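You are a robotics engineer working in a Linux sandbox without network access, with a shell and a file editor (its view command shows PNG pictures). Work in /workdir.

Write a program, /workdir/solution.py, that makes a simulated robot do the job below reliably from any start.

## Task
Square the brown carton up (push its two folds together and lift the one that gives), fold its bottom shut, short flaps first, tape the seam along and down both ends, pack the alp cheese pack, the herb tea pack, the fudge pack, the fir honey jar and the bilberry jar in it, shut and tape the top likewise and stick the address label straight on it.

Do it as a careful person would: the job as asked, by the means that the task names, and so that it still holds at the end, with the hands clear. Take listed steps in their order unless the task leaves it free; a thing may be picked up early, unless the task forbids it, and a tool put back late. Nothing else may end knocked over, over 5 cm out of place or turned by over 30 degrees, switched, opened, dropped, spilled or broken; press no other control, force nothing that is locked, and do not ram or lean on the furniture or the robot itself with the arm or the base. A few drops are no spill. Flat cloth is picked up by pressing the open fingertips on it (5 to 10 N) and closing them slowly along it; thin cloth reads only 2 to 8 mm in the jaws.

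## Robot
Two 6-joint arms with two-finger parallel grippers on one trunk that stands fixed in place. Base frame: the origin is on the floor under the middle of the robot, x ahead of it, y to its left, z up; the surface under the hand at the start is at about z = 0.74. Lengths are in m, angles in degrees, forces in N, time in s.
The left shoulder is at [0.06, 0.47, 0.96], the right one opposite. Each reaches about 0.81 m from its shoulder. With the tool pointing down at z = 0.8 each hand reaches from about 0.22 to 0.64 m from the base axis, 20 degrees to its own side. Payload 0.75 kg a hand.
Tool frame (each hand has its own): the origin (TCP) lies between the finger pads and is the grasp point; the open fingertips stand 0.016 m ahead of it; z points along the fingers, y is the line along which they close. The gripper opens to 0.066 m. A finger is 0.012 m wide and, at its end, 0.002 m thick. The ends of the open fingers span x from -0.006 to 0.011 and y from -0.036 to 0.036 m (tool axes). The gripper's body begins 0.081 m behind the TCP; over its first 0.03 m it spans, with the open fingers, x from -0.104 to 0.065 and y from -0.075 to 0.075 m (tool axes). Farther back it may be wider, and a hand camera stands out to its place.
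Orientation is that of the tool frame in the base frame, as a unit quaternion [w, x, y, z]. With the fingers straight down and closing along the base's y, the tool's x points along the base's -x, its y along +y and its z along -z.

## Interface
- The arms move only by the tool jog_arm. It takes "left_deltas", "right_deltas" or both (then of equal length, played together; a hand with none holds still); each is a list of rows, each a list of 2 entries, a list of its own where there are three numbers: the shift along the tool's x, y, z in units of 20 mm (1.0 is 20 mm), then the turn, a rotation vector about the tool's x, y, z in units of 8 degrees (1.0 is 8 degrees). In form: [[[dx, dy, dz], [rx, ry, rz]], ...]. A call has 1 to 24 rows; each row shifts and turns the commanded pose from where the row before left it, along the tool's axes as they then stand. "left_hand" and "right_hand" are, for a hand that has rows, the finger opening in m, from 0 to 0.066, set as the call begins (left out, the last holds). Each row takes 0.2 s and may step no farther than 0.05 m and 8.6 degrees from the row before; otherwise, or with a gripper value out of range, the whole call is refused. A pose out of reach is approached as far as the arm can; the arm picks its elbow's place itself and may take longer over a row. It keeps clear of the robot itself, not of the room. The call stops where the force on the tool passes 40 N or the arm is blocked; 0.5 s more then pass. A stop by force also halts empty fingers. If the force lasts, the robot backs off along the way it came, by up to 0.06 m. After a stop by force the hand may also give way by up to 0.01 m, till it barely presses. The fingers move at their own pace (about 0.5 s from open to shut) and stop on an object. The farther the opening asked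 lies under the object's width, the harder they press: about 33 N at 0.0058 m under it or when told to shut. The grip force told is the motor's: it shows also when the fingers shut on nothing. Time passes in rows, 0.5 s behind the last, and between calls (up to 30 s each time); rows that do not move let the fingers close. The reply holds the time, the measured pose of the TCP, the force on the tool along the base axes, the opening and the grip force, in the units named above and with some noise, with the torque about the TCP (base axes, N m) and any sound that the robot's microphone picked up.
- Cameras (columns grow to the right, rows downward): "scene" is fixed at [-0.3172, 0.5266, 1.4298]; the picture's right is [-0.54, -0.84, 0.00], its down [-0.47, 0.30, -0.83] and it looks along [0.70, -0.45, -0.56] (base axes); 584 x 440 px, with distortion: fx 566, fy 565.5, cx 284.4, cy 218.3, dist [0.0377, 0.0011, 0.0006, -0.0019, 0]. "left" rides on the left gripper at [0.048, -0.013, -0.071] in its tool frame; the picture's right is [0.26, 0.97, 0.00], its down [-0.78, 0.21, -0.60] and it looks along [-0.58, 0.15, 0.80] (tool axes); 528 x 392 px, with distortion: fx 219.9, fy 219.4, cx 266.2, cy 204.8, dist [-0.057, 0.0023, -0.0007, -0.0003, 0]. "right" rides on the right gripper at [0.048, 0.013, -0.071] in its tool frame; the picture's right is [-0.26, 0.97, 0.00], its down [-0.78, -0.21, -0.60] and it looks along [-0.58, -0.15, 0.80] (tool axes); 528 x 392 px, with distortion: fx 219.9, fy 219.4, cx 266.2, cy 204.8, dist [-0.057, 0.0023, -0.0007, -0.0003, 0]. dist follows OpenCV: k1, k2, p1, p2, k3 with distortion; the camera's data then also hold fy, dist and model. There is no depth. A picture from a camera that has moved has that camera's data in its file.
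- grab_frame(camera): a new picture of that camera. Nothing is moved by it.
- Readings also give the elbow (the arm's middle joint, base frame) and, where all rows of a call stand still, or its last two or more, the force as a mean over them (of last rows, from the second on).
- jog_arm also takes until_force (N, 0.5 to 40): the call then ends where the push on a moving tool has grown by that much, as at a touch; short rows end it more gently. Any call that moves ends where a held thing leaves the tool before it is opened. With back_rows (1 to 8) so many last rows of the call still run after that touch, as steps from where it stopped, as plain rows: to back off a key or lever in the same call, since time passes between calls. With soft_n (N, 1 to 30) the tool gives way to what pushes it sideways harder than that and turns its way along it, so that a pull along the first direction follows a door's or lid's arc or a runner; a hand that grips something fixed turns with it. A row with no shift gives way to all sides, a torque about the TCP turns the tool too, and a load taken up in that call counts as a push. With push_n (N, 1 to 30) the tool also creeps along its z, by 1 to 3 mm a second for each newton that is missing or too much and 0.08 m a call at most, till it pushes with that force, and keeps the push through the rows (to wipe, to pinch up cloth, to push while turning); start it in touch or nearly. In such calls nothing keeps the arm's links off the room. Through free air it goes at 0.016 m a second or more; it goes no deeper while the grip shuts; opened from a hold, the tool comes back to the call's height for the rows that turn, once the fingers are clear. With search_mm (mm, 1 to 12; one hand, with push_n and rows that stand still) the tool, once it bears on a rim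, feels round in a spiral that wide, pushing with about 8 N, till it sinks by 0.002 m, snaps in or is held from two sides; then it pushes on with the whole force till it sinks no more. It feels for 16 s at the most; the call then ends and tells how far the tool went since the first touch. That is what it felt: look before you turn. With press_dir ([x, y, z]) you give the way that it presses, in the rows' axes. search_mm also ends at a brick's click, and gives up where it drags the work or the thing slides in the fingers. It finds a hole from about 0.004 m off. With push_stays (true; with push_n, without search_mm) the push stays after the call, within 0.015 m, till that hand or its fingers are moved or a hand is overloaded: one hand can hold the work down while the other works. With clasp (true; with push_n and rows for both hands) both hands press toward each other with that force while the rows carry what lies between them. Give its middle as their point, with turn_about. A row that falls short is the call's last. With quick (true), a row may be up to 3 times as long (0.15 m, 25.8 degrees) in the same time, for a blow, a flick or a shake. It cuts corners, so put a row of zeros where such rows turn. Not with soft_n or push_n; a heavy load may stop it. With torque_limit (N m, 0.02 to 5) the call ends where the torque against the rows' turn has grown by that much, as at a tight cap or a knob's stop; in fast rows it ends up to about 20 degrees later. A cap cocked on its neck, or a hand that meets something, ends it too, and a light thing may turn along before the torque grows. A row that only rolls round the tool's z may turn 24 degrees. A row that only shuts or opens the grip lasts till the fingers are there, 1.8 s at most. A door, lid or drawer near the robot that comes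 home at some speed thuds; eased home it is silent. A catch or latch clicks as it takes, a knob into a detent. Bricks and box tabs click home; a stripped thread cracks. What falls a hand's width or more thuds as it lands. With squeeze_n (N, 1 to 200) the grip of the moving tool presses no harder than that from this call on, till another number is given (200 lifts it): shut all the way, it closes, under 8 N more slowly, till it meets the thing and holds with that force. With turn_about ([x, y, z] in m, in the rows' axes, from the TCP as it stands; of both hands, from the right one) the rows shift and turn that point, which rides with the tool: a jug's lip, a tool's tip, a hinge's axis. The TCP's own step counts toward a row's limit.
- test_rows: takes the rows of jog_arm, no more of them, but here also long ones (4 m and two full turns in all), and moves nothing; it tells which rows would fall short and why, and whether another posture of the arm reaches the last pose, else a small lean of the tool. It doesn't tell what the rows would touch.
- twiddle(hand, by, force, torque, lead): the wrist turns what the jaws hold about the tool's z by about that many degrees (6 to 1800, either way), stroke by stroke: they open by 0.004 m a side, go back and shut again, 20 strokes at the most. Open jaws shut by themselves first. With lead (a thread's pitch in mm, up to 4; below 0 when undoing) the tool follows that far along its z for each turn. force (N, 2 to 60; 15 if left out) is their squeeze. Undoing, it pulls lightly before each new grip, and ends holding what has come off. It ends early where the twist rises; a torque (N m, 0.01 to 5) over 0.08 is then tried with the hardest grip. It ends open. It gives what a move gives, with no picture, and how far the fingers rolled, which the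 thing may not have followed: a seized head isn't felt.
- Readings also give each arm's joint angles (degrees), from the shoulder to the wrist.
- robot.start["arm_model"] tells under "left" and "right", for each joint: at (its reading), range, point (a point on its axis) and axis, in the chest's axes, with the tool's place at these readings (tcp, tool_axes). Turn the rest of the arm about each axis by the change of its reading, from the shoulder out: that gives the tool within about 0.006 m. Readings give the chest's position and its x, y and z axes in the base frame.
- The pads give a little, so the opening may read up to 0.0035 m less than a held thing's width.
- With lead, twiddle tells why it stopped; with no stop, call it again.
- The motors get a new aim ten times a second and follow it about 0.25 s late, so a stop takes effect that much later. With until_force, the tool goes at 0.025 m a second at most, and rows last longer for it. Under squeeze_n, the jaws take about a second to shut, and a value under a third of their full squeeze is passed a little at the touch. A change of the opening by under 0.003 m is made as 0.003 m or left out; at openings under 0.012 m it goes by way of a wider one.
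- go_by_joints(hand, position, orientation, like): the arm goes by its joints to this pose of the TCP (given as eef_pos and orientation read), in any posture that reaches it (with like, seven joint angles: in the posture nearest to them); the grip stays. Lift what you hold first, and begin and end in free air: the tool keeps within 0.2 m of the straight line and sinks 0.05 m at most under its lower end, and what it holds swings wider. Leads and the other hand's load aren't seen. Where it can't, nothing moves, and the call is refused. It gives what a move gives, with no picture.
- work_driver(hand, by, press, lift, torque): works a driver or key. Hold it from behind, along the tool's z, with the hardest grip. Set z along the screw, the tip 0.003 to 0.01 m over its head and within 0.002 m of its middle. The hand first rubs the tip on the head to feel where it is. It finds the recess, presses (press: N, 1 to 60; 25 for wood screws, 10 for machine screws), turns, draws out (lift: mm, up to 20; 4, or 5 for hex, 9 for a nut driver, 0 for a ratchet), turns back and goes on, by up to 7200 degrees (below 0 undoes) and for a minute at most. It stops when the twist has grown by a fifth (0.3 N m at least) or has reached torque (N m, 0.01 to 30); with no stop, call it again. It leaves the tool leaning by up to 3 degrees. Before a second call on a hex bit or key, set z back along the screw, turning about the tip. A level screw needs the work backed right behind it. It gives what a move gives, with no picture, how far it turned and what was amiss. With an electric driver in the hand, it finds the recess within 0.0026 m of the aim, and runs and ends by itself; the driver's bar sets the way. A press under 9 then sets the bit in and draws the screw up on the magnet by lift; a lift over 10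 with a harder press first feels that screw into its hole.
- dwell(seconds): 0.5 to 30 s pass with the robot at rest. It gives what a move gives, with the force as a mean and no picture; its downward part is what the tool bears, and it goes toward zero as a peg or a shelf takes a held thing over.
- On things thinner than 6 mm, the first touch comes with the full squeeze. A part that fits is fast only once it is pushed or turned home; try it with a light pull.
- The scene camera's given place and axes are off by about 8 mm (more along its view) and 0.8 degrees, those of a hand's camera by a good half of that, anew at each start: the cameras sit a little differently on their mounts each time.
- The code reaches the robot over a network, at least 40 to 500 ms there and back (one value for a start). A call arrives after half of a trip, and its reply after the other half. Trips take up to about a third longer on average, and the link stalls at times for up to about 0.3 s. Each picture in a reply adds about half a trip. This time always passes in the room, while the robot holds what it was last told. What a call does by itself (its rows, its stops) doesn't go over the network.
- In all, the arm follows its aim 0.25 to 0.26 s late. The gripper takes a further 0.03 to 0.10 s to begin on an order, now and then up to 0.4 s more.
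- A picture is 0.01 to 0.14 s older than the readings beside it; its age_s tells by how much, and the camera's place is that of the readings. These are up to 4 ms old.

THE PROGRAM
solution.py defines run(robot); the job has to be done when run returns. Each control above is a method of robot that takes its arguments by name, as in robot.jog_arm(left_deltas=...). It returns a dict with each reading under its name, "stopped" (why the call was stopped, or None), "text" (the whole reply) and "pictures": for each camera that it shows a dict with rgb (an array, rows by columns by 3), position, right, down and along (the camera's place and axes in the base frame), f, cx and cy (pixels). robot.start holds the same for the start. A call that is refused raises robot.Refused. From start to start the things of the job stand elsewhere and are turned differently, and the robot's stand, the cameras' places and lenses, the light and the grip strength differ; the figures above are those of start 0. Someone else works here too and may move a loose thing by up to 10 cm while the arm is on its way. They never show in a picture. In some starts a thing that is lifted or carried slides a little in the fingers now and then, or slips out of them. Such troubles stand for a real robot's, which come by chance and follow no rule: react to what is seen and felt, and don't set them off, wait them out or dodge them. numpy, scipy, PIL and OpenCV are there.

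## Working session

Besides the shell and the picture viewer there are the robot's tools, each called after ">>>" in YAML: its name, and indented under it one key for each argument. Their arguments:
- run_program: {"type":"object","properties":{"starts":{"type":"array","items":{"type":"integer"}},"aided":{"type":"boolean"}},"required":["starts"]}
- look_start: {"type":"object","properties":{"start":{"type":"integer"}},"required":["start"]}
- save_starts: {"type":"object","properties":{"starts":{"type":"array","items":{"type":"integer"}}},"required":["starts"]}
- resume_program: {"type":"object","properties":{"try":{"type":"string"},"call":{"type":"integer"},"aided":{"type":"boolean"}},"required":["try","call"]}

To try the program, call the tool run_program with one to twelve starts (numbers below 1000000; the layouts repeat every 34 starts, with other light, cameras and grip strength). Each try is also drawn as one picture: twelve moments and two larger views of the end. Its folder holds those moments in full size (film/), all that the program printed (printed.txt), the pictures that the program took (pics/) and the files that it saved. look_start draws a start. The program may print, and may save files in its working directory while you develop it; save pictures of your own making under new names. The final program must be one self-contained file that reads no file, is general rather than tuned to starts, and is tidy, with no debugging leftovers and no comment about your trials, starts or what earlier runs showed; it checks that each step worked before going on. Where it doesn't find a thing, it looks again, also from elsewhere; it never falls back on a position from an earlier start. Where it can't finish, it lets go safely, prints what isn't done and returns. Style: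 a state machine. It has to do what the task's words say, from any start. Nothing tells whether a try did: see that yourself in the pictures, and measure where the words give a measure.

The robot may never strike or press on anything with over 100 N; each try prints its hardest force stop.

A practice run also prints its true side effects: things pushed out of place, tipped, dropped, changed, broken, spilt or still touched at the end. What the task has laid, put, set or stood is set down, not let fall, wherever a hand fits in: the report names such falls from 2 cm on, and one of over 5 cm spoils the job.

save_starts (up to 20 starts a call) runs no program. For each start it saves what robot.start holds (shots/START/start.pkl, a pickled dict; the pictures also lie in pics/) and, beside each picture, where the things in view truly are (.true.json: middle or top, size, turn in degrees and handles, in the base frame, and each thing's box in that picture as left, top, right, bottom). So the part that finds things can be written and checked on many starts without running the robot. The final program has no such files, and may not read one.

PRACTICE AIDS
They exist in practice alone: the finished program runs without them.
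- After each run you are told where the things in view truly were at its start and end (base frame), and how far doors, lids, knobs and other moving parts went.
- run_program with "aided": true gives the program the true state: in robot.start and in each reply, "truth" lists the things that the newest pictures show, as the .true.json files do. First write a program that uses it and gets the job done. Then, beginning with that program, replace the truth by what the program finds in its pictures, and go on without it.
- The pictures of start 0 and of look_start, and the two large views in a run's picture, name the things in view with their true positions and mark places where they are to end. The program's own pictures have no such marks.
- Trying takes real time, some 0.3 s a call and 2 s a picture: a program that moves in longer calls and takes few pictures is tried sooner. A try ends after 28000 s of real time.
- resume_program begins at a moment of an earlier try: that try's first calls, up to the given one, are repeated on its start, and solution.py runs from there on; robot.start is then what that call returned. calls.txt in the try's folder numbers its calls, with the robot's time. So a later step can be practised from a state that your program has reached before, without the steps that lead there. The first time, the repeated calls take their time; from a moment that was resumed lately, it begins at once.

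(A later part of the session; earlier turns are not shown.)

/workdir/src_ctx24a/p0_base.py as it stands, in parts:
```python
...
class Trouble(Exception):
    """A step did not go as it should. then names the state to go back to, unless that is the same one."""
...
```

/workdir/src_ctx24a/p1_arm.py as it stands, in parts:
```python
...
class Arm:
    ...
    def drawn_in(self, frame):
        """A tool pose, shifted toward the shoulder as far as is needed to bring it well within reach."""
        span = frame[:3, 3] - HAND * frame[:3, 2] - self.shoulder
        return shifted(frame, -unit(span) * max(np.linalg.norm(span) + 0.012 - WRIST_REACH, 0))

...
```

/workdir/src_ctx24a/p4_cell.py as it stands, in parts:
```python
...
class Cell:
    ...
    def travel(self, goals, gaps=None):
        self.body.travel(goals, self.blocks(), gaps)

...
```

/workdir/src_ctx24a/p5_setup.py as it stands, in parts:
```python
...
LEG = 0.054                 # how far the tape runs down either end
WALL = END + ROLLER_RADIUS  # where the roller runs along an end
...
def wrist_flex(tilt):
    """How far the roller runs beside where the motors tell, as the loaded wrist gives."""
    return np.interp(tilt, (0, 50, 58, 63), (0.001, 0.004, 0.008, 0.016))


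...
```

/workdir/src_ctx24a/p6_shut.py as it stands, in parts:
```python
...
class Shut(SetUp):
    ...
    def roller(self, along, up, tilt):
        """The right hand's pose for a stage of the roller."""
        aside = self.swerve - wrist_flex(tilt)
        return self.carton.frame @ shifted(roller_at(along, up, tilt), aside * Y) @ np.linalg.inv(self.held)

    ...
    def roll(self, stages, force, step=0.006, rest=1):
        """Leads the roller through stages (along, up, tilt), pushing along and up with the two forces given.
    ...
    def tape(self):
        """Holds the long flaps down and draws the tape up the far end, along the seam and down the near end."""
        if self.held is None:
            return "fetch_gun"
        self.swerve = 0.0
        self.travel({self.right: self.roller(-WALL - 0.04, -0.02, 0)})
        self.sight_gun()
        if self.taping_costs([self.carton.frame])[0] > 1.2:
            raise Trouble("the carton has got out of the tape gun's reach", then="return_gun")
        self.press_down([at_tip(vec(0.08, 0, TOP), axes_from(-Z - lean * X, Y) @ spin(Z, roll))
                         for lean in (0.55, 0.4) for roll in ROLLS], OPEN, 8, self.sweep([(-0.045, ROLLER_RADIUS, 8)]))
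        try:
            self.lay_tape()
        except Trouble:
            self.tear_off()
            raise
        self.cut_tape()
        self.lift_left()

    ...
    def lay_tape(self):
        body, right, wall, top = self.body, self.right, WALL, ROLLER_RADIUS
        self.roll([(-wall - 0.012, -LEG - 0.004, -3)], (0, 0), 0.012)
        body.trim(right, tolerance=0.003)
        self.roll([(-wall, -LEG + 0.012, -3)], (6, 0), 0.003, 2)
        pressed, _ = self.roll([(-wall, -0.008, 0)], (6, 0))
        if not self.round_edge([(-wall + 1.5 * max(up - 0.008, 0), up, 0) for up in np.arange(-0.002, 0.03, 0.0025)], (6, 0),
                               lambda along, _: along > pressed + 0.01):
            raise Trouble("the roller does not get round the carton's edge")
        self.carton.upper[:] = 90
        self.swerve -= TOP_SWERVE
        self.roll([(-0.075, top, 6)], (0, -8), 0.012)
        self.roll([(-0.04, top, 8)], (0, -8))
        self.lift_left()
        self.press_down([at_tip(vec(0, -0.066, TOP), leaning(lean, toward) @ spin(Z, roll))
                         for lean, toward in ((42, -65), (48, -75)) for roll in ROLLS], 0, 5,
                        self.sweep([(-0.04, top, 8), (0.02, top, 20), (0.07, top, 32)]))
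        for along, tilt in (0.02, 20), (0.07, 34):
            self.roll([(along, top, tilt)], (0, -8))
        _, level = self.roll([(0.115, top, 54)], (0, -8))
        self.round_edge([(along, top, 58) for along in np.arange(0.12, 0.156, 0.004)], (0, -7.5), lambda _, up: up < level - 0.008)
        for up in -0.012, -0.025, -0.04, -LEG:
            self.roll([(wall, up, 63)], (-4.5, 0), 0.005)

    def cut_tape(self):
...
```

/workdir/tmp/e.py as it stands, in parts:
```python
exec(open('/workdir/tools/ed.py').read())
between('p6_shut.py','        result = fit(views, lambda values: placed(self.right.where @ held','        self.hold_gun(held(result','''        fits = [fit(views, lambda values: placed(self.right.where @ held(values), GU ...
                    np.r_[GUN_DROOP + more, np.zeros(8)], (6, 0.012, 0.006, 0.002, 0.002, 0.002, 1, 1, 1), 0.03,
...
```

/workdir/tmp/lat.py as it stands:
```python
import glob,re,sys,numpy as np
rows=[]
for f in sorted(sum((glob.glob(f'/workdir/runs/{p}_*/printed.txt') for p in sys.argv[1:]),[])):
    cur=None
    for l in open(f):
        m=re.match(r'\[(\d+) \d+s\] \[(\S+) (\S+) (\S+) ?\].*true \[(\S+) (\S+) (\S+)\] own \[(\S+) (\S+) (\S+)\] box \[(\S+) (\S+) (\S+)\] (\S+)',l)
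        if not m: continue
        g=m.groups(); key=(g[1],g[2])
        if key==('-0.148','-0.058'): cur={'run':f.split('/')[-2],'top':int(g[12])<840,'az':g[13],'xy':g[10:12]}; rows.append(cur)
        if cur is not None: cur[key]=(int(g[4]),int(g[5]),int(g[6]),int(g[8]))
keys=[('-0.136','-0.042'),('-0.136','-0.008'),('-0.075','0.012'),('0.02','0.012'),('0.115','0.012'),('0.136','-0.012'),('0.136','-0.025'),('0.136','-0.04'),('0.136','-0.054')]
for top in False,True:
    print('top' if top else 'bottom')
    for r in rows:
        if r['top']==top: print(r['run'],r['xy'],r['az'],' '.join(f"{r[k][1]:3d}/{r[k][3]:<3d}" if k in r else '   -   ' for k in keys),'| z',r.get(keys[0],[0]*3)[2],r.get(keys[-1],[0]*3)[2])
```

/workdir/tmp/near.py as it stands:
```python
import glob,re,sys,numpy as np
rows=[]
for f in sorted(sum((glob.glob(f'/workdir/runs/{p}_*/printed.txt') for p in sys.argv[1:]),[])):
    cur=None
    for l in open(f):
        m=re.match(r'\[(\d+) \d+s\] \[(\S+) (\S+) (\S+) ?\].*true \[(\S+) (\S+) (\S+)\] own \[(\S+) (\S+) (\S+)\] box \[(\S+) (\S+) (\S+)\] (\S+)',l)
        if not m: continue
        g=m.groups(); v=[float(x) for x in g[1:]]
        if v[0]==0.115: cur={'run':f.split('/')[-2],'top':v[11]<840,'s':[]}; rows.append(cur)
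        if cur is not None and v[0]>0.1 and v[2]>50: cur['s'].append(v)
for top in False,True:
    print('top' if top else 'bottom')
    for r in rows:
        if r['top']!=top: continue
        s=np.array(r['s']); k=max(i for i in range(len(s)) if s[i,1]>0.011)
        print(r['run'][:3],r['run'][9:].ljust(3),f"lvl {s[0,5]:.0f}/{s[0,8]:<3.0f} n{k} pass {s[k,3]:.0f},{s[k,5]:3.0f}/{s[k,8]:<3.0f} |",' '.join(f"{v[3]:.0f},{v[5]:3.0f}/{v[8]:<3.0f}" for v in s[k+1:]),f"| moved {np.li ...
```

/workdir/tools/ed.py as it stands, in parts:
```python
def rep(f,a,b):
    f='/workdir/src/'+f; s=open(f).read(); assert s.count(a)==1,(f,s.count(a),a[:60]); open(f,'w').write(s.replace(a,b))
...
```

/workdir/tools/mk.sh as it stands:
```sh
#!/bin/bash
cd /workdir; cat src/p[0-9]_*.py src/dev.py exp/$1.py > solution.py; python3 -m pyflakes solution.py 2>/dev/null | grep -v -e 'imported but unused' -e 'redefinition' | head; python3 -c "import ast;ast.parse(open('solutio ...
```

```bash
cd /workdir && python3 tmp/near.py 096 098 099 101 102; python3 tmp/lat.py 098 101 102; sed -n 435,475p src/p5_setup.py; grep -n "WALL\b\|LEG\b\|ROLLER" src/p3_things.py src/p5_setup.py | head -20
```

```text
bottom
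096 125 lvl 14/3   n5 pass 142, -7/-11 | 140,-12/-4  139,-19/-13 140,-36/-28 140,-51/-42 151,-53/-46 | moved 4 1
096 126 lvl 14/-3  n5 pass 148,-14/-18 | 140,-17/-11 139,-27/-22 140,-41/-36 140,-57/-50 152,-60/-52 | moved 4 2
096 127 lvl 15/3   n5 pass 142, -5/-12 | 139, -9/-2  139,-21/-12 139,-37/-28 139,-50/-41 154,-57/-47 | moved 5 2
096 128 lvl 13/-1  n6 pass 145,-12/-17 | 138,-18/-13 139,-30/-23 140,-43/-36 140,-58/-49 151,-62/-54 | moved 6 1
096 129 lvl 14/0   n4 pass 141, -4/-8  | 140,  1/-1  140,-11/-11 140,-28/-28 140,-41/-42 157,-45/-46 | moved 14 3
096 130 lvl 14/3   n5 pass 142, -6/-10 | 140,-11/-2  140,-24/-13 139,-36/-26 139,-51/-41 155,-55/-45 | moved 7 3
096 131 lvl 13/-1  n5 pass 147,-13/-17 | 139,-15/-11 139,-25/-21 139,-40/-36 140,-59/-53 150,-59/-54 | moved 3 2
096 132 lvl 13/-1  n5 pass 146,-13/-15 | 139,-17/-5  138,-27/-16 140,-43/-32 139,-55/-44 151,-60/-48 | moved 2 0
096 133 lvl 13/3   n5 pass 142, -5/-13 | 140, -8/-5  139,-17/-15 139,-31/-29 140,-47/-43 153,-50/-47 | moved 9 4
096 134 lvl 15/-4  n5 pass 148,-16/-18 | 138,-18/-14 139,-30/-25 139,-45/-40 140,-62/-55 151,-64/-56 | moved 2 1
098 135 lvl 15/4   n5 pass 142, -5/-10 | 139, -5/-1  141,-17/-10 141,-32/-26 141,-48/-41 154,-51/-46 | moved 12 3
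098 136 lvl 13/2   n5 pass 144,-12/-16 | 139,-12/-4  139,-24/-15 139,-39/-28 139,-53/-43 151,-56/-47 | moved 3 1
098 137 lvl 14/-1  n5 pass 144, -8/-13 | 139,-15/-3  139,-26/-13 139,-40/-28 138,-54/-42 151,-58/-46 | moved 3 0
098 139 lvl 13/2   n4 pass 143, -7/-13 | 140, -8/-6  140,-19/-15 139,-33/-30 139,-48/-45 152,-52/-49 | moved 5 2
098 140 lvl 15/2   n4 pass 142, -6/-10 | 139,-10/-2  138,-19/-13 138,-33/-26 139,-49/-41 153,-53/-46 | moved 4 2
098 141 lvl 14/1   n5 pass 141, -5/-12 | 139,-12/-4  139,-21/-13 140,-38/-30 139,-52/-43 151,-55/-46 | moved 6 2
098 142 lvl 15/-4  n6 pass 145,-11/-15 | 139,-20/-9  139,-28/-18 139,-42/-32 139,-56/-46 150,-57/-49 | moved 5 2
098 144 lvl 14/-2  n4 pass 143, -8/-13 | 140,-17/-5  139,-27/-15 140,-41/-29 139,-55/-42 153,-58/-47 | moved 3 1
098 155 lvl 13/1   n5 pass 143, -8/-14 | 139, -5/-3  139,-15/-13 140,-31/-28 139,-43/-41 152,-50/-47 | moved 11 4
098 158 lvl 14/3   n5 pass 140, -1/-10 | 139,-10/-3  139,-23/-16 139,-36/-28 139,-51/-42 151,-55/-47 | moved 4 1
098 163 lvl 13/-3  n5 pass 145,-10/-11 | 140,-20/-7  139,-27/-15 139,-42/-30 138,-54/-43 152,-60/-48 | moved 2 1
101 171 lvl 15/1   n5 pass 145,-10/-13 | 139,-12/-5  139,-23/-14 139,-35/-28 141,-51/-42 153,-55/-47 | moved 10 2
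101 173 lvl 13/0   n4 pass 145,-10/-16 | 139,-12/-10 140,-20/-17 140,-35/-33 140,-51/-47 152,-52/-50 | moved 5 1
102 173 lvl 14/-0  n5 pass 143, -7/-15 | 140,-11/-7  141,-23/-19 140,-36/-32 139,-51/-46 155,-56/-50 | moved 9 2
102 173 lvl 13/3   n4 pass 141, -3/-11 | 136,  6/5   130,  9/6   130,  9/0   129, 10/-8  154,-42/-45 | moved 12 5
102 173 lvl 14/2   n4 pass 143, -6/-9  | 139, -7/-6  140,-17/-15 140,-31/-30 139,-45/-43 154,-50/-48 | moved 10 4
top
096 125 lvl 14/-1  n6 pass 147,-16/-20 | 140,-19/-8  139,-27/-16 138,-42/-33 139,-57/-46 147,-60/-49 | moved 1 0
096 126 lvl 15/-2  n5 pass 148,-16/-20 | 140,-17/-7  140,-27/-17 139,-45/-34 140,-60/-47 153,-63/-51 | moved 0 -1
096 127 lvl 14/-0  n5 pass 144,-10/-16 | 138,-16/-7  139,-26/-16 139,-42/-32 140,-58/-47 150,-60/-50 | moved 1 0
096 128 lvl 13/-0  n6 pass 146,-11/-18 | 139,-15/-7  138,-25/-17 139,-41/-31 139,-56/-46 148,-60/-50 | moved 0 0
096 129 lvl 15/-4  n6 pass 146,-12/-20 | 138,-13/-7  139,-23/-17 139,-36/-30 139,-53/-47 149,-56/-50 | moved 1 0
096 130 lvl 13/-3  n6 pass 145,-13/-18 | 139,-17/-8  140,-27/-17 140,-40/-29 140,-56/-46 147,-58/-49 | moved 1 0
096 131 lvl 13/-2  n6 pass 148,-15/-18 | 140,-23/-12 141,-30/-18 140,-49/-38 140,-61/-51 151,-64/-53 | moved 1 0
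096 132 lvl 13/-3  n6 pass 148,-16/-18 | 140,-21/-8  139,-28/-17 141,-44/-32 140,-59/-46 149,-61/-49 | moved 0 0
096 133 lvl 13/-2  n6 pass 144,-12/-19 | 141,-17/-9  139,-26/-17 139,-38/-31 139,-53/-46 148,-57/-51 | moved 3 0
096 134 lvl 14/-3  n6 pass 147,-16/-20 | 139,-15/-5  139,-28/-17 138,-40/-30 139,-55/-44 150,-60/-49 | moved 0 0
098 135 lvl 14/-4  n6 pass 149,-20/-20 | 139,-21/-10 140,-33/-21 139,-47/-36 140,-63/-52 148,-64/-53 | moved 0 1
098 136 lvl 15/2   n5 pass 146,-14/-12 | 139,-15/-3  140,-25/-12 139,-38/-25 139,-55/-43 150,-58/-46 | moved 3 0
098 137 lvl 14/-4  n6 pass 147,-14/-18 | 139,-20/-8  140,-29/-17 140,-43/-30 140,-59/-46 149,-61/-50 | moved 0 1
098 139 lvl 14/-1  n6 pass 146,-15/-19 | 140,-20/-9  139,-29/-19 139,-42/-32 139,-55/-45 151,-62/-52 | moved 1 0
098 140 lvl 14/3   n4 pass 140, -4/-8  | 139, -8/1   139,-18/-9  139,-30/-22 140,-48/-39 148,-48/-40 | moved 1 0
098 140 lvl 15/1   n4 pass 139,  1/-7  | 138, -1/4   139,-12/-7  139,-25/-19 139,-40/-35 149,-46/-41 | moved 1 0
098 140 lvl 13/-6  n6 pass 144,-11/-23 | 139,-13/-9  139,-22/-17 139,-38/-32 139,-53/-48 148,-57/-52 | moved 1 0
098 141 lvl 13/-5  n6 pass 147,-16/-23 | 140,-18/-8  140,-27/-18 140,-42/-33 140,-56/-46 146,-58/-50 | moved 1 0
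098 142 lvl 15/-5  n7 pass 149,-15/-19 | 139,-21/-10 139,-30/-20 138,-43/-35 138,-59/-50 148,-62/-52 | moved 0 0
098 144 lvl 12/-5  n5 pass 149,-16/-17 | 138,-18/-7  139,-27/-15 140,-45/-32 140,-60/-46 150,-61/-48 | moved 1 0
098 155 lvl 13/-0  n6 pass 148,-14/-18 | 140,-16/-5  140,-27/-15 140,-40/-29 140,-55/-45 150,-59/-48 | moved 0 0
098 158 lvl 14/-0  n6 pass 143,-10/-17 | 140,-14/-7  139,-26/-18 140,-39/-31 139,-55/-46 147,-58/-50 | moved 0 0
098 163 lvl 14/-7  n6 pass 148,-14/-20 | 140,-19/-9  139,-28/-17 140,-42/-30 139,-57/-46 153,-61/-51 | moved 0 0
101 171 lvl 13/-0  n5 pass 145,-12/-19 | 139,-11/-5  138,-23/-16 138,-38/-30 140,-51/-42 150,-56/-48 | moved 0 0
101 173 lvl 13/-2  n6 pass 145,-13/-19 | 139,-15/-9  140,-27/-18 140,-45/-35 139,-56/-47 149,-60/-52 | moved 1 0
bottom
098_start135 ('341', '-44') 155   3/1     1/1     2/0     2/-1   -3/-9   -8/-11  -9/-11 -14/-14 -15/-15 | z -34 -48
098_start136 ('339', '-47') 156   5/3     2/-1    4/-2    4/1     0/-8    1/-10   0/-13  -4/-14  -3/-15 | z -43 -53
098_start137 ('340', '-39') 156   2/0     0/-1    4/1     5/2     0/-5    1/-11  -1/-13  -1/-14  -2/-15 | z -42 -54
098_start139 ('346', '-39') 154   1/3    -3/0     3/1     2/0    -2/-6   -7/-11 -10/-13 -11/-15 -11/-15 | z -41 -48
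098_start140 ('338', '-47') 155   5/2     1/-1    2/0     4/1    -3/-6   -4/-9   -4/-12  -7/-13  -7/-13 | z -42 -49
098_start141 ('329', '-33') 154   2/1     0/-1    4/2     2/-1   -1/-7   -4/-10  -4/-11  -6/-14  -9/-15 | z -40 -52
098_start142 ('346', '-35') 156   3/1     0/-1    4/0     4/0    -1/-6   -9/-11 -10/-13 -14/-13 -12/-15 | z -50 -56
098_start144 ('347', '-47') 155   4/2     3/-1    1/0     3/0    -1/-7   -5/-11  -7/-12  -9/-15 -13/-16 | z -43 -55
098_start155 ('389', '-73') 151  -3/3    -7/0     1/1     3/1    -1/-7   -7/-9  -11/-12 -16/-15 -15/-16 | z -39 -43
098_start158 ('347', '-37') 156   2/1     2/0     4/2     4/1    -2/-6   -5/-10  -8/-14  -8/-14  -9/-15 | z -37 -51
098_start163 ('339', '-41') 155   1/1     0/-1    2/1     3/0    -4/-7    0/-11  -1/-14  -2/-14  -1/-15 | z -40 -54
101_start171 ('337', '-43') 156   3/1     1/1     2/0     5/0     0/-5   -7/-10 -10/-12 -10/-13 -11/-13 | z -40 -51
101_start173 ('349', '-42') 156   2/2    -2/0    -1/-3    0/-1   -3/-7   -5/-10  -9/-12 -12/-13 -11/-14 | z -49 -51
102_start173 ('356', '-55') 157   1/3    -3/-1   -1/0    -1/-1   -6/-7   -8/-7  -12/-11 -16/-14 -18/-15 | z -43 -51
102_start173 ('355', '-54') 156   0/4    -5/1     0/0     1/1    -3/-7  -16/-11 -17/-15 -17/-18 -19/-19 | z -37 10
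102_start173 ('357', '-54') 155  -1/3    -3/2    -3/-1    0/-1    0/-6   -8/-8  -12/-11 -14/-12 -15/-13 | z -42 -45
top
098_start135 ('365', '-12') 153  11/8    -1/-1    0/-3    3/-1   -5/-7   -3/-12  -4/-13  -5/-14  -5/-14 | z -53 -63
098_start136 ('376', '-23') 156   7/6     1/-2    1/-1    0/0    -3/-6   -5/-11  -5/-12  -8/-16  -7/-15 | z -48 -55
098_start137 ('358', '-18') 154   5/5     1/-1    0/-1    3/-1   -2/-6   -5/-11  -5/-13  -9/-16 -10/-14 | z -49 -59
098_start139 ('357', '-23') 157   6/5     1/-1   -4/-6    0/-3   -5/-6   -8/-10 -10/-11 -12/-14 -14/-15 | z -52 -55
098_start140 ('356', '-22') 153   1/1     1/0     3/2     0/-1   -5/-7   -3/-11  -4/-12  -5/-14  -7/-15 | z -35 -48
098_start140 ('356', '-22') 153   3/2    -3/-3    6/4     0/0    -5/-9   -3/-11  -2/-11  -5/-14  -5/-15 | z -40 -40
098_start140 ('356', '-22') 153   4/5    -2/-1   -1/-1   -2/-2   -3/-4    0/-10  -3/-12  -3/-12  -1/-11 | z -44 -53
098_start141 ('352', '-27') 156   3/3    -1/0    -5/-5    0/-1   -5/-5   -7/-12  -8/-13  -8/-12  -8/-12 | z -49 -56
098_start142 ('357', '-8') 156   7/7     0/-1   -3/-3    1/-2    1/-4   -4/-12  -3/-13  -7/-15  -6/-14 | z -53 -59
098_start144 ('371', '-27') 157   9/6     5/2    -6/-6    0/-2   -5/-7   -9/-12  -9/-14 -10/-15 -10/-14 | z -49 -60
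098_start155 ('401', '-63') 153   7/8     0/0    -4/-3   -4/-2   -9/-6  -13/-12 -14/-13 -16/-16 -17/-15 | z -46 -55
098_start158 ('368', '-14') 157   7/7    -2/-1   -2/-2    0/-1   -6/-7   -7/-12  -6/-12  -8/-15  -8/-15 | z -48 -55
098_start163 ('354', '-32') 155   6/6    -1/-1    0/-2    2/-2   -3/-6   -8/-12  -8/-13 -10/-16 -10/-16 | z -47 -57
101_start171 ('360', '-23') 154   7/6     2/1     0/-1    2/0    -3/-7   -2/-11  -4/-12  -6/-14  -9/-17 | z -46 -51
101_start173 ('358', '-20') 154   7/7     0/-1   -3/-4    0/-2   -7/-8   -8/-13  -8/-14  -9/-13  -7/-13 | z -49 -56
            self.bend_walls(lambda shear: hand(shear, *option), opened, extreme, hold)
            self.carton.shear = 90

    def taping_costs(self, frames):
        """How hard it is for the right arm to tape a carton in each of some frames."""
        stages = [(-WALL - 0.04, -0.02, 0), (-WALL, -LEG, -3), (0, 0.012, 15), (0.152, 0.012, 58), (WALL, -0.012, 63),
                  (WALL, -LEG, 63), (WALL + 0.04, -0.01, 40), (WALL + 0.02, 0.05, 25)]
        guns = np.array(frames)[:, None] @ np.array([shifted(roller_at(*stage), -1.45 * wrist_flex(stage[2]) * Y) for stage in stages])
        grips = [gun_in_hand(GUN_DROOP + more) for more in (-4, 4)] if self.held is None else [self.held]
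        hands = guns[:, int(self.held is not None):, None] @ np.linalg.inv(grips)
        margins = self.right.joints(hands.reshape(-1, 4, 4))[1].reshape(len(guns), -1).min(1)
        balls = GUN_BALLS[:, :3] @ np.swapaxes(guns[..., :3, :3], -1, -2) + guns[..., None, :3, 3]
        clear = np.min([(block.distance(balls) - GUN_BALLS[:, 3]).min((1, 2))
                        for block in self.blocks(self.gun, carton=False) + ROBOT_BLOCKS], 0)
        return np.maximum(1 - margins / 10, 0) ** 2 + np.maximum(1 - clear / 0.015, 0) ** 2

    def standing_costs(self, frames):
        """How bad some frames are for the carton to stand in, the tape gun's place apart."""
        return (crowding(footprints(frames), self.blocks(self.gun, carton=False))
                + np.maximum((self.edge + 0.09 - np.array(frames)[:, 0, 3]) / 0.025, 0) ** 2)

    def work_places(self):
        """Frames in which the carton stands near the middle and is easy to tape, and how much worse each is than the best."""
        wanted, height = (TOP_PLACE, SITTING) if self.upright else (BOTTOM_PLACE, STANDING)
        places = vec(*itertools.product(np.arange(33, 44) / 100, np.arange(-10, 9) / 100, (140, 145, 150, 155, 158, 161)))
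        frames = pose(np.c_[places[:, :2], np.full(len(places), TABLE + height)], spin(Z, places[:, 2]))
        costs = self.taping_costs(frames) + self.standing_costs(frames) + np.linalg.norm((places - wanted) * (6, 4, 0.015), axis=1)
        costs -= costs.min()
        return frames[costs < 3], costs[costs < 3]

    def work_place(self):
        """The frame in which the carton is to be worked on. It leaves room to take the tape gun and to put it back."""
        frames, costs = self.work_places()
        outlines = footprints(frames)
        if self.upright:
            costs += np.min([cost + crowding(outlines, gun_room(gun)) for gun, cost in self.homes()], 0).clip(0, 1.5)
        return frames[np.argmin(costs + crowding(outlines, gun_room(self.gun)))]

    def carry_carton(self, *courses):
        """Takes the carton by its flap at +y, leads it through the frames of the first course that is easy, and sets it down."""
        body, left = self.body, self.left
src/p3_things.py:234:ROLL, ROLLER, ROLLER_RADIUS = vec(-0.112, 0.061, 0), vec(-0.006, 0.001, 0.029), 0.012
src/p3_things.py:238:    placed(pose(ROLLER), cylinder(ROLLER_RADIUS, -0.026, 0.027)), disc(*ROLLER[:2], 0.002, ROLLER_RADIUS),
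src/p5_setup.py:12:LEG = 0.054                 # how far the tape runs down either end
src/p5_setup.py:13:WALL = END + ROLLER_RADIUS  # where the roller runs along an end
src/p5_setup.py:125:    return pose((along, 0, TOP + up), spin(Y, tilt) @ np.column_stack([-Z, -X, Y])) @ pose(-ROLLER)
src/p5_setup.py:440:        stages = [(-WALL - 0.04, -0.02, 0), (-WALL, -LEG, -3), (0, 0.012, 15), (0.152, 0.012, 58), (WALL, -0.012, 63),
src/p5_setup.py:441:                  (WALL, -LEG, 63), (WALL + 0.04, -0.01, 40), (WALL + 0.02, 0.05, 25)]
```

```bash
cd /workdir && python3 - <<'E'
exec(open('/workdir/tools/ed.py').read())
rep('p6_shut.py','''        for up in -0.012, -0.025, -0.04, -LEG:
            self.roll([(wall, up, 63)], (-4.5, 0), 0.005)
''','''        self.roll_down()

    def roll_down(self):
        """Rolls the tape down the near end. The roller leaves the edge before it is pushed hard, or it would climb back."""
        for first in -0.015, -0.028:
            self.roll([(WALL, first, 62)], (-2, -1.5), 0.005)
            for up in np.linspace(first, -LEG, 4)[1:]:
                _, reached = self.roll([(WALL, up, 63)], (-4.5, 0), 0.005)
            if reached < -0.027:
                return
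            self.roll([(WALL + 0.018, -0.006, 60)], (0, -2))
        raise Trouble("the roller does not get down the carton's end")
''')
rep('p5_setup.py','(0.001, 0.004, 0.008, 0.016)','(0.001, 0.003, 0.005, 0.011)')
rep('p5_setup.py','-1.45 * wrist_flex','-2 * wrist_flex')
rep('p6_shut.py','self.travel({self.right: self.roller(-WALL - 0.04, -0.02, 0)})','self.travel({self.right: self.right.drawn_in(self.roller(-WALL - 0.04, -0.02, 0))})')
E
sed -i "s/('0.136','-0.012'),('0.136','-0.025'),('0.136','-0.04'),('0.136','-0.054')/('0.136','-0.015'),('0.136','-0.028'),('0.136','-0.041'),('0.136','-0.054')/" tmp/lat.py
for r in 096_start129 098_start135 098_start155 098_start140 096_start133; do echo $r $(grep -E "\] (tape|return_gun)$" runs/$r/printed.txt | tr '\n' ' '); done; grep -n "def inspect" -A16 src/p4_cell.py
```

```text
096_start129 [267 478s] tape [328 572s] return_gun [671 1221s] tape [744 1322s] return_gun
098_start135 [196 362s] tape [261 458s] return_gun [606 1098s] tape [679 1194s] return_gun
098_start155 [224 385s] tape [298 480s] return_gun [650 1127s] tape [723 1217s] return_gun
098_start140 [213 434s] tape [275 541s] return_gun [637 1295s] tape [701 1406s] tape [706 1416s] tape [767 1523s] tape [843 1651s] return_gun
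096_start133 [218 403s] tape [282 491s] return_gun [623 1105s] tape [696 1198s] return_gun
217:    def inspect(self, shift=0.012, flaps=6, uppers=()):
218-        """Looks at the standing carton from both sides."""
219-        views = self.look_round(self.carton.frame[:3, 3] + 0.04 * Z, sights=self.carton.rims)
220-        self.find_carton(views, shift, 400 * shift, 4, flaps, uppers)
221-        return views
222-
223-    def measure_flaps(self, *flaps):
224-        """Looks at the standing carton and seeks some of its flaps, which may have come to rest at any angle."""
225-        views = self.inspect(0.02, (5, 8, 5, 8))
226-        for flap in flaps:
227-            self.carton.upper[flap] = self.carton.flap_angle(views, flap, np.arange(-64, 75 if flap % 2 else 110, 3))
228-        say('flaps', self.carton.upper)
229-        self.find_carton(views, 0.005, 2, 2, (0, 8, 0, 8))
230-
231-    def confirm(self, name, shape, colour, thing=None):
232-        """Checks, from where the hands are, that a thing still is where it was seen."""
233-        result = fit(self.snap("left", "right", "scene"), lambda values: placed(pose((*values, 0)), shape), colour,
```

```bash
cd /workdir && bash tools/mk.sh j && (J=1 nohup bash tools/dryall.sh > /dev/null 2>&1 &) ; cat tools/dryall.sh; nproc
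```

```text
#!/bin/bash
cd /workdir; export OMP_NUM_THREADS=1 OPENBLAS_NUM_THREADS=1; L=${@:-$(seq 0 33)}
echo $L | tr ' ' '\n' | xargs -P2 -n3 python3 tools/dry.py 2>&1 | sort -n > tmp/dry.txt; cat tmp/dry.txt
2
```

>>> run_program:
  starts: [180,181,182,183,185,186,187,188,190,191,192,193]
  aided: true

```text
start 180: the program ran to its end; ended at 845 s after 542 calls; force stops 0; side effects: none; picture: runs/103_start180/film.png
truly, at the start (base frame, m): alp cheese pack middle [0.343, 0.199, 0.761], turned -110.0 degrees; brown carton inside top [0.418, -0.015, 0.828], turned -90.0 degrees; herb tea pack middle [0.473, 0.191, 0.762], turned 85.0 degrees; fudge pack middle [0.599, 0.232, 0.756], turned -145.0 degrees; fir honey jar middle [0.36, 0.374, 0.764], turned 95.0 degrees; bilberry jar middle [0.532, 0.353, 0.764], turned 41.0 degrees; address label middle [0.443, -0.55, 0.815], turned -90.0 degrees; brown carton front bottom flap middle [0.369, -0.015, 0.742], turned to 0.0 degrees (shut 90.0, open 0.0); brown carton left bottom flap middle [0.373, 0.02, 0.749], turned to 0.0 degrees (shut 90.0, open 0.0); brown carton back bottom flap middle [0.369, -0.185, 0.752], turned to 0.0 degrees (shut 90.0, open 0.0); brown carton right bottom flap middle [0.373, -0.22, 0.745], turned to -0.0 degrees (shut 90.0, open 0.0); brown carton left wall middle [0.468, 0.02, 0.749], turned to 2.0 degrees (shut 90.0, open 0.0); brown carton back wall middle [0.468, -0.185, 0.752], turned to 178.0 degrees (shut 90.0, open 0.0); brown carton right wall middle [0.468, -0.22, 0.745], turned to 2.0 degrees (shut 90.0, open 0.0); brown carton left top flap middle [0.563, 0.02, 0.749], turned to 0.0 degrees (shut 90.0, open 0.0); brown carton front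 top flap middle [0.567, -0.015, 0.742], turned to 0.0 degrees (shut 90.0, open 0.0)
truly, at the end (base frame, m): brown carton middle [0.389, 0.056, 0.797], turned -26.0 degrees; fudge pack middle [0.599, 0.232, 0.756], turned -145.0 degrees; fir honey jar middle [0.36, 0.374, 0.764], turned 95.0 degrees; bilberry jar middle [0.532, 0.353, 0.764], turned 41.0 degrees; address label middle [0.443, -0.55, 0.815], turned -90.0 degrees; brown carton back top flap middle [0.306, -0.13, 0.883], turned to -45.3 degrees (shut 90.0, open 0.0); label feeder middle [0.469, -0.55, 0.777], turned -90.0 degrees; red tape gun middle [0.52, -0.399, 0.769], turned -13.0 degrees; brown carton front top flap middle [0.403, 0.084, 0.883], turned to -45.4 degrees (shut 90.0, open 0.0); brown carton back wall middle [0.319, -0.102, 0.797], turned to 92.3 degrees (shut 90.0, open 0.0); brown carton right top flap middle [0.492, -0.088, 0.88], turned to -45.2 degrees (shut 90.0, open 0.0); brown carton left top flap middle [0.216, 0.043, 0.88], turned to -45.2 degrees (shut 90.0, open 0.0); brown carton right wall middle [0.464, -0.076, 0.797], turned to 87.7 degrees (shut 90.0, open 0.0); brown carton left wall middle [0.244, 0.03, 0.797], turned to 87.7 degrees (shut 90.0, open 0.0)
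truly, parts that move: brown carton front bottom flap turns from 90 (shut) to 0 (open) degrees: 0 at the start, -1.5 to 90.3 on the way, 90.1 at the end; brown carton left bottom flap turns from 90 (shut) to 0 (open) degrees: 0 at the start, 0 to 140.2 on the way, 89.9 at the end; brown carton back bottom flap turns from 90 (shut) to 0 (open) degrees: 0 at the start, -2.6 to 90.3 on the way, 90.1 at the end; brown carton right bottom flap turns from 90 (shut) to 0 (open) degrees: -0 at the start, -0 to 147.9 on the way, 89.9 at the end; brown carton left wall turns from 90 (shut) to 0 (open) degrees: 2 at the start, 2 to 135 on the way, 87.7 at the end; brown carton back wall turns from 90 (shut) to 0 (open) degrees: 178 at the start, 45 to 178 on the way, 92.3 at the end; brown carton right wall turns from 90 (shut) to 0 (open) degrees: 2 at the start, 2 to 90.6 on the way, 87.7 at the end; brown carton left top flap turns from 90 (shut) to 0 (open) degrees: 0 at the start, -84.5 to 1 on the way, -45.2 at the end

start 181: the program ran to its end; ended at 1323 s after 823 calls; force stops 0; side effects: none; picture: runs/103_start181/film.png
truly, at the start (base frame, m): brown carton middle [0.478, 0.016, 0.742], turned -83.0 degrees; alp cheese pack middle [0.53, 0.448, 0.761], turned -21.0 degrees; brown carton inside top [0.429, 0.01, 0.828], turned -83.0 degrees; herb tea pack middle [0.32, 0.196, 0.762], turned 66.0 degrees; fudge pack middle [0.447, 0.341, 0.756], turned -43.0 degrees; fir honey jar middle [0.44, 0.231, 0.764], turned -155.0 degrees; bilberry jar middle [0.297, 0.34, 0.764], turned 96.0 degrees; address label middle [0.461, -0.504, 0.815], turned -100.0 degrees; brown carton back bottom flap middle [0.4, -0.165, 0.752], turned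 to 0.0 degrees (shut 90.0, open 0.0); brown carton front bottom flap middle [0.38, 0.004, 0.742], turned to 0.0 degrees (shut 90.0, open 0.0); brown carton left bottom flap middle [0.379, 0.039, 0.749], turned to 0.0 degrees (shut 90.0, open 0.0); brown carton back wall middle [0.498, -0.153, 0.752], turned to 178.0 degrees (shut 90.0, open 0.0); brown carton left wall middle [0.474, 0.051, 0.749], turned to 2.0 degrees (shut 90.0, open 0.0); brown carton back top flap middle [0.596, -0.141, 0.752], turned to 0.0 degrees (shut 90.0, open 0.0); brown carton front top flap middle [0.576, 0.027, 0.742], turned to 0.0 degrees (shut 90.0, open 0.0); brown carton left top flap middle [0.568, 0.062, 0.749], turned to 0.0 degrees (shut 90.0, open 0.0)
truly, at the end (base frame, m): brown carton middle [0.391, 0.049, 0.797], turned -25.0 degrees; address label middle [0.339, -0.065, 0.855], turned 63.0 degrees; red tape gun middle [0.477, -0.351, 0.769], turned -3.0 degrees; label feeder middle [0.486, -0.509, 0.777], turned -100.0 degrees; brown carton back wall middle [0.319, -0.109, 0.797], turned to 90.5 degrees (shut 90.0, open 0.0); brown carton back top flap middle [0.337, -0.07, 0.853], turned to 90.2 degrees (shut 90.0, open 0.0); brown carton right top flap middle [0.426, -0.064, 0.849], turned to 89.9 degrees (shut 90.0, open 0.0); brown carton right wall middle [0.465, -0.082, 0.797], turned to 89.5 degrees (shut 90.0, open 0.0); brown carton front top flap middle [0.373, 0.01, 0.853], turned to 90.2 degrees (shut 90.0, open 0.0); brown carton left top flap middle [0.284, 0.003, 0.849], turned to 89.9 degrees (shut 90.0, open 0.0); brown carton back bottom flap middle [0.337, -0.07, 0.742], turned to 90.0 degrees (shut 90.0, open 0.0)
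truly, parts that move: brown carton back bottom flap turns from 90 (shut) to 0 (open) degrees: 0 at the start, -2.7 to 90.4 on the way, 90 at the end; brown carton front bottom flap turns from 90 (shut) to 0 (open) degrees: 0 at the start, -0.2 to 90.4 on the way, 90 at the end; brown carton left bottom flap turns from 90 (shut) to 0 (open) degrees: 0 at the start, 0 to 148.2 on the way, 89.8 at the end; brown carton back wall turns from 90 (shut) to 0 (open) degrees: 178 at the start, 45 to 178 on the way, 90.5 at the end; brown carton left wall turns from 90 (shut) to 0 (open) degrees: 2 at the start, 2 to 135 on the way, 89.5 at the end; brown carton back top flap turns from 90 (shut) to 0 (open) degrees: 0 at the start, -85.1 to 90.3 on the way, 90.2 at the end; brown carton front top flap turns from 90 (shut) to 0 (open) degrees: 0 at the start, -85.4 to 90.3 on the way, 90.2 at the end; brown carton left top flap turns from 90 (shut) to 0 (open) degrees: 0 at the start, -87.6 to 127.1 on the way, 89.9 at the end

start 182: the program ran to its end; ended at 160 s after 104 calls; force stops 0; side effects: none; picture: runs/103_start182/film.png
truly, at the start (base frame, m): brown carton middle [0.342, 0.028, 0.742], turned -82.0 degrees; alp cheese pack middle [0.288, 0.393, 0.761], turned 41.0 degrees; brown carton inside top [0.293, 0.022, 0.828], turned -82.0 degrees; herb tea pack middle [0.377, 0.245, 0.762], turned -91.0 degrees; fudge pack middle [0.43, 0.492, 0.756], turned -9.0 degrees; fir honey jar middle [0.479, 0.237, 0.764], turned 52.0 degrees; bilberry jar middle [0.442, 0.367, 0.764], turned -133.0 degrees; address label middle [0.435, -0.548, 0.815], turned -57.0 degrees; brown carton left bottom flap middle [0.244, 0.051, 0.749],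 turned to 0.0 degrees (shut 90.0, open 0.0); brown carton front bottom flap middle [0.244, 0.015, 0.742], turned to 0.0 degrees (shut 90.0, open 0.0); brown carton left wall middle [0.338, 0.063, 0.749], turned to 2.0 degrees (shut 90.0, open 0.0); brown carton back bottom flap middle [0.267, -0.153, 0.752], turned to 0.0 degrees (shut 90.0, open 0.0); brown carton back wall middle [0.365, -0.14, 0.752], turned to 178.0 degrees (shut 90.0, open 0.0); brown carton left top flap middle [0.432, 0.076, 0.749], turned to 0.0 degrees (shut 90.0, open 0.0); brown carton front top flap middle [0.44, 0.041, 0.742], turned to 0.0 degrees (shut 90.0, open 0.0); brown carton back top flap middle [0.462, -0.127, 0.752], turned to 0.0 degrees (shut 90.0, open 0.0)
truly, at the end (base frame, m): brown carton middle [0.42, -0.058, 0.742], turned -91.0 degrees; alp cheese pack middle [0.288, 0.393, 0.761], turned 41.0 degrees; brown carton inside top [0.37, -0.057, 0.828], turned -91.0 degrees; herb tea pack middle [0.377, 0.245, 0.762], turned -91.0 degrees; fudge pack middle [0.43, 0.492, 0.756], turned -9.0 degrees; fir honey jar middle [0.479, 0.237, 0.764], turned 52.0 degrees; bilberry jar middle [0.442, 0.367, 0.764], turned -133.0 degrees; address label middle [0.435, -0.548, 0.815], turned -57.0 degrees; red tape gun middle [0.353, -0.416, 0.769], turned 9.0 degrees; brown carton right bottom flap middle [0.32, -0.261, 0.745], turned to 0.0 degrees (shut 90.0, open 0.0); label feeder middle [0.457, -0.534, 0.777], turned -57.0 degrees; brown carton back bottom flap middle [0.317, -0.225, 0.752], turned to -0.0 degrees (shut 90.0, open 0.0); brown carton back wall middle [0.415, -0.228, 0.752], turned to 178.0 degrees (shut 90.0, open 0.0); brown carton back top flap middle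 [0.514, -0.23, 0.752], turned to 0.0 degrees (shut 90.0, open 0.0)
truly, parts that move: brown carton left bottom flap turns from 90 (shut) to 0 (open) degrees: 0 at the start, 0 to 0 on the way, 0 at the end; brown carton front bottom flap turns from 90 (shut) to 0 (open) degrees: 0 at the start, 0 to 0 on the way, 0 at the end; brown carton left wall turns from 90 (shut) to 0 (open) degrees: 2 at the start, 2 to 2 on the way, 2 at the end; brown carton back bottom flap turns from 90 (shut) to 0 (open) degrees: 0 at the start, 0 to 0 on the way, -0 at the end; brown carton back wall turns from 90 (shut) to 0 (open) degrees: 178 at the start, 178 to 178 on the way, 178 at the end; brown carton left top flap turns from 90 (shut) to 0 (open) degrees: 0 at the start, 0 to 0 on the way, 0 at the end; brown carton front top flap turns from 90 (shut) to 0 (open) degrees: 0 at the start, 0 to 0 on the way, 0 at the end; brown carton back top flap turns from 90 (shut) to 0 (open) degrees: 0 at the start, 0 to 0 on the way, 0 at the end

start 183: the program ran to its end; ended at 1248 s after 740 calls; force stops 0; side effects: none; picture: runs/103_start183/film.png
truly, at the start (base frame, m): brown carton middle [0.429, 0.049, 0.742], turned -90.0 degrees; alp cheese pack middle [0.462, 0.295, 0.761], turned 77.0 degrees; brown carton inside top [0.38, 0.049, 0.828], turned -90.0 degrees; herb tea pack middle [0.319, 0.277, 0.762], turned -89.0 degrees; fudge pack middle [0.557, 0.233, 0.756], turned -94.0 degrees; fir honey jar middle [0.355, 0.416, 0.764], turned 12.0 degrees; bilberry jar middle [0.565, 0.409, 0.764], turned 56.0 degrees; address label middle [0.308, -0.531, 0.815], turned -77.0 degrees; brown carton back bottom flap middle [0.329, -0.12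, 0.752], turned to 0.0 degrees (shut 90.0, open 0.0); brown carton front bottom flap middle [0.331, 0.05, 0.742], turned to 0.0 degrees (shut 90.0, open 0.0); brown carton back wall middle [0.428, -0.121, 0.752], turned to 178.0 degrees (shut 90.0, open 0.0); brown carton left bottom flap middle [0.335, 0.085, 0.749], turned to 0.0 degrees (shut 90.0, open 0.0); brown carton left wall middle [0.43, 0.084, 0.749], turned to 2.0 degrees (shut 90.0, open 0.0); brown carton back top flap middle [0.527, -0.122, 0.752], turned to 0.0 degrees (shut 90.0, open 0.0); brown carton front top flap middle [0.528, 0.048, 0.742], turned to 0.0 degrees (shut 90.0, open 0.0); brown carton left top flap middle [0.525, 0.083, 0.749], turned to 0.0 degrees (shut 90.0, open 0.0)
truly, at the end (base frame, m): brown carton middle [0.406, 0.061, 0.797], turned -24.0 degrees; address label middle [0.356, -0.053, 0.855], turned -113.0 degrees; label feeder middle [0.333, -0.525, 0.777], turned -77.0 degrees; red tape gun middle [0.494, -0.34, 0.769], turned -7.0 degrees; brown carton back wall middle [0.337, -0.098, 0.797], turned to 90.6 degrees (shut 90.0, open 0.0); brown carton back top flap middle [0.355, -0.058, 0.853], turned to 90.2 degrees (shut 90.0, open 0.0); brown carton right top flap middle [0.443, -0.051, 0.849], turned to 89.9 degrees (shut 90.0, open 0.0); brown carton front top flap middle [0.389, 0.022, 0.853], turned to 90.2 degrees (shut 90.0, open 0.0); brown carton right wall middle [0.483, -0.068, 0.797], turned to 89.4 degrees (shut 90.0, open 0.0); brown carton left top flap middle [0.3, 0.014, 0.849], turned to 89.9 degrees (shut 90.0, open 0.0); brown carton left wall middle [0.26, 0.032, 0.797], turned to 89.4 degrees (shut 90.0, open 0.0); brown carton back bottom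 flap middle [0.355, -0.058, 0.742], turned to 90.0 degrees (shut 90.0, open 0.0)
truly, parts that move: brown carton back bottom flap turns from 90 (shut) to 0 (open) degrees: 0 at the start, -2.6 to 90.4 on the way, 90 at the end; brown carton front bottom flap turns from 90 (shut) to 0 (open) degrees: 0 at the start, 0 to 90.4 on the way, 90 at the end; brown carton back wall turns from 90 (shut) to 0 (open) degrees: 178 at the start, 45 to 178 on the way, 90.6 at the end; brown carton left bottom flap turns from 90 (shut) to 0 (open) degrees: 0 at the start, 0 to 147.9 on the way, 89.7 at the end; brown carton left wall turns from 90 (shut) to 0 (open) degrees: 2 at the start, 2 to 135 on the way, 89.4 at the end; brown carton back top flap turns from 90 (shut) to 0 (open) degrees: 0 at the start, -85.5 to 90.3 on the way, 90.2 at the end; brown carton front top flap turns from 90 (shut) to 0 (open) degrees: 0 at the start, -82 to 90.3 on the way, 90.2 at the end; brown carton left top flap turns from 90 (shut) to 0 (open) degrees: 0 at the start, -86.7 to 127 on the way, 89.9 at the end

start 185: the program ran to its end; ended at 1350 s after 756 calls; force stops 0; side effects: none; picture: runs/103_start185/film.png
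truly, at the start (base frame, m): brown carton middle [0.418, 0.085, 0.742], turned -90.0 degrees; alp cheese pack middle [0.35, 0.277, 0.761], turned -29.0 degrees; brown carton inside top [0.368, 0.085, 0.828], turned -90.0 degrees; herb tea pack middle [0.566, 0.399, 0.762], turned 177.0 degrees; fudge pack middle [0.483, 0.263, 0.756], turned -72.0 degrees; fir honey jar middle [0.596, 0.279, 0.764], turned -1.0 degrees; bilberry jar middle [0.281, 0.399, 0.764], turned -2.0 degrees; address label middle [0.393, -0.45, 0.815], turned -90.0 degrees; brown carton back bottom flap middle [0.319, -0.085, 0.752], turned to 0.0 degrees (shut 90.0, open 0.0); brown carton back wall middle [0.418, -0.085, 0.752], turned to 178.0 degrees (shut 90.0, open 0.0); brown carton front bottom flap middle [0.319, 0.085, 0.742], turned to 0.0 degrees (shut 90.0, open 0.0); brown carton left bottom flap middle [0.323, 0.12, 0.749], turned to 0.0 degrees (shut 90.0, open 0.0); brown carton left wall middle [0.418, 0.12, 0.749], turned to 2.0 degrees (shut 90.0, open 0.0); brown carton back top flap middle [0.517, -0.085, 0.752], turned to 0.0 degrees (shut 90.0, open 0.0); brown carton front top flap middle [0.517, 0.085, 0.742], turned to 0.0 degrees (shut 90.0, open 0.0); brown carton left top flap middle [0.513, 0.12, 0.749], turned to 0.0 degrees (shut 90.0, open 0.0)
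truly, at the end (base frame, m): brown carton middle [0.397, 0.045, 0.797], turned -26.0 degrees; address label middle [0.341, -0.067, 0.855], turned 63.0 degrees; label feeder middle [0.419, -0.451, 0.777], turned -89.0 degrees; red tape gun middle [0.445, -0.29, 0.769], turned 5.0 degrees; brown carton back top flap middle [0.342, -0.073, 0.853], turned to 90.2 degrees (shut 90.0, open 0.0); brown carton back wall middle [0.323, -0.112, 0.797], turned to 91.2 degrees (shut 90.0, open 0.0); brown carton right top flap middle [0.43, -0.069, 0.849], turned to 90.0 degrees (shut 90.0, open 0.0); brown carton right wall middle [0.469, -0.088, 0.797], turned to 88.8 degrees (shut 90.0, open 0.0); brown carton front top flap middle [0.378, 0.006, 0.853], turned to 90.2 degrees (shut 90.0, open 0.0); brown carton left top flap middle [0.29, 0.002, 0.849], turned to 90.0 degrees (shut 90.0, open 0.0); brown carton back bottom flap middle [0.342, -0.073, 0.742], turned to 90.0 degrees (shut 90.0, open 0.0)
truly, parts that move: brown carton back bottom flap turns from 90 (shut) to 0 (open) degrees: 0 at the start, -2.5 to 90.3 on the way, 90 at the end; brown carton back wall turns from 90 (shut) to 0 (open) degrees: 178 at the start, 45 to 178 on the way, 91.2 at the end; brown carton front bottom flap turns from 90 (shut) to 0 (open) degrees: 0 at the start, -1.3 to 90.3 on the way, 90 at the end; brown carton left bottom flap turns from 90 (shut) to 0 (open) degrees: 0 at the start, 0 to 147.1 on the way, 89.8 at the end; brown carton left wall turns from 90 (shut) to 0 (open) degrees: 2 at the start, 2 to 135 on the way, 88.8 at the end; brown carton back top flap turns from 90 (shut) to 0 (open) degrees: 0 at the start, -84.1 to 90.3 on the way, 90.2 at the end; brown carton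 front top flap turns from 90 (shut) to 0 (open) degrees: 0 at the start, -83.1 to 90.3 on the way, 90.2 at the end; brown carton left top flap turns from 90 (shut) to 0 (open) degrees: 0 at the start, -87.9 to 127 on the way, 90 at the end

start 186: the program ran to its end; ended at 1439 s after 922 calls; force stops 0; side effects: fudge pack was let fall 2 cm into its place; picture: runs/103_start186/film.png
truly, at the start (base frame, m): brown carton middle [0.432, -0.001, 0.742], turned -81.0 degrees; alp cheese pack middle [0.408, 0.295, 0.761], turned 88.0 degrees; brown carton inside top [0.383, -0.008, 0.828], turned -81.0 degrees; herb tea pack middle [0.509, 0.207, 0.762], turned -87.0 degrees; fudge pack middle [0.621, 0.192, 0.756], turned -109.0 degrees; fir honey jar middle [0.603, 0.349, 0.764], turned -4.0 degrees; bilberry jar middle [0.418, 0.435, 0.764], turned -85.0 degrees; address label middle [0.554, -0.518, 0.815], turned -96.0 degrees; brown carton front bottom flap middle [0.335, -0.016, 0.742], turned to 0.0 degrees (shut 90.0, open 0.0); brown carton left bottom flap middle [0.333, 0.019, 0.749], turned to 0.0 degrees (shut 90.0, open 0.0); brown carton back bottom flap middle [0.361, -0.184, 0.752], turned to 0.0 degrees (shut 90.0, open 0.0); brown carton right bottom flap middle [0.371, -0.218, 0.745], turned to -0.0 degrees (shut 90.0, open 0.0); brown carton left wall middle [0.427, 0.034, 0.749], turned to 2.0 degrees (shut 90.0, open 0.0); brown carton back wall middle [0.459, -0.168, 0.752], turned to 178.0 degrees (shut 90.0, open 0.0); brown carton left top flap middle [0.52, 0.049, 0.749], turned to 0.0 degrees (shut 90.0, open 0.0); brown carton right wall middle [0.465, -0.203, 0.745], turned to 2.0 degrees (shut 90.0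, open 0.0)
truly, at the end (base frame, m): brown carton middle [0.439, 0.01, 0.797], turned -23.0 degrees; address label middle [0.392, -0.108, 0.855], turned 66.0 degrees; brown carton back top flap middle [0.392, -0.112, 0.853], turned to 90.2 degrees (shut 90.0, open 0.0); brown carton back wall middle [0.376, -0.152, 0.797], turned to 91.8 degrees (shut 90.0, open 0.0); brown carton right top flap middle [0.479, -0.103, 0.849], turned to 89.9 degrees (shut 90.0, open 0.0); label feeder middle [0.579, -0.521, 0.777], turned -96.0 degrees; brown carton left top flap middle [0.335, -0.039, 0.849], turned to 89.9 degrees (shut 90.0, open 0.0); red tape gun middle [0.605, -0.344, 0.769], turned -7.0 degrees; brown carton right wall middle [0.519, -0.119, 0.797], turned to 88.2 degrees (shut 90.0, open 0.0); brown carton front top flap middle [0.422, -0.03, 0.853], turned to 90.2 degrees (shut 90.0, open 0.0); brown carton left wall middle [0.295, -0.023, 0.797], turned to 88.2 degrees (shut 90.0, open 0.0)
truly, parts that move: brown carton front bottom flap turns from 90 (shut) to 0 (open) degrees: 0 at the start, -1.5 to 90.3 on the way, 90 at the end; brown carton left bottom flap turns from 90 (shut) to 0 (open) degrees: 0 at the start, 0 to 139.8 on the way, 89.7 at the end; brown carton back bottom flap turns from 90 (shut) to 0 (open) degrees: 0 at the start, -2.6 to 90.3 on the way, 90 at the end; brown carton right bottom flap turns from 90 (shut) to 0 (open) degrees: -0 at the start, -0 to 148.7 on the way, 89.7 at the end; brown carton left wall turns from 90 (shut) to 0 (open) degrees: 2 at the start, 2 to 135 on the way, 88.2 at the end; brown carton back wall turns from 90 (shut) to 0 (open) degrees: 178 at the start, 45 to 178 on the way, 91.8 at the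 end; brown carton left top flap turns from 90 (shut) to 0 (open) degrees: 0 at the start, -84 to 127 on the way, 89.9 at the end; brown carton right wall turns from 90 (shut) to 0 (open) degrees: 2 at the start, 2 to 90.7 on the way, 88.2 at the end

start 187: the program ran to its end; ended at 1272 s after 803 calls; force stops 0; side effects: none; picture: runs/103_start187/film.png
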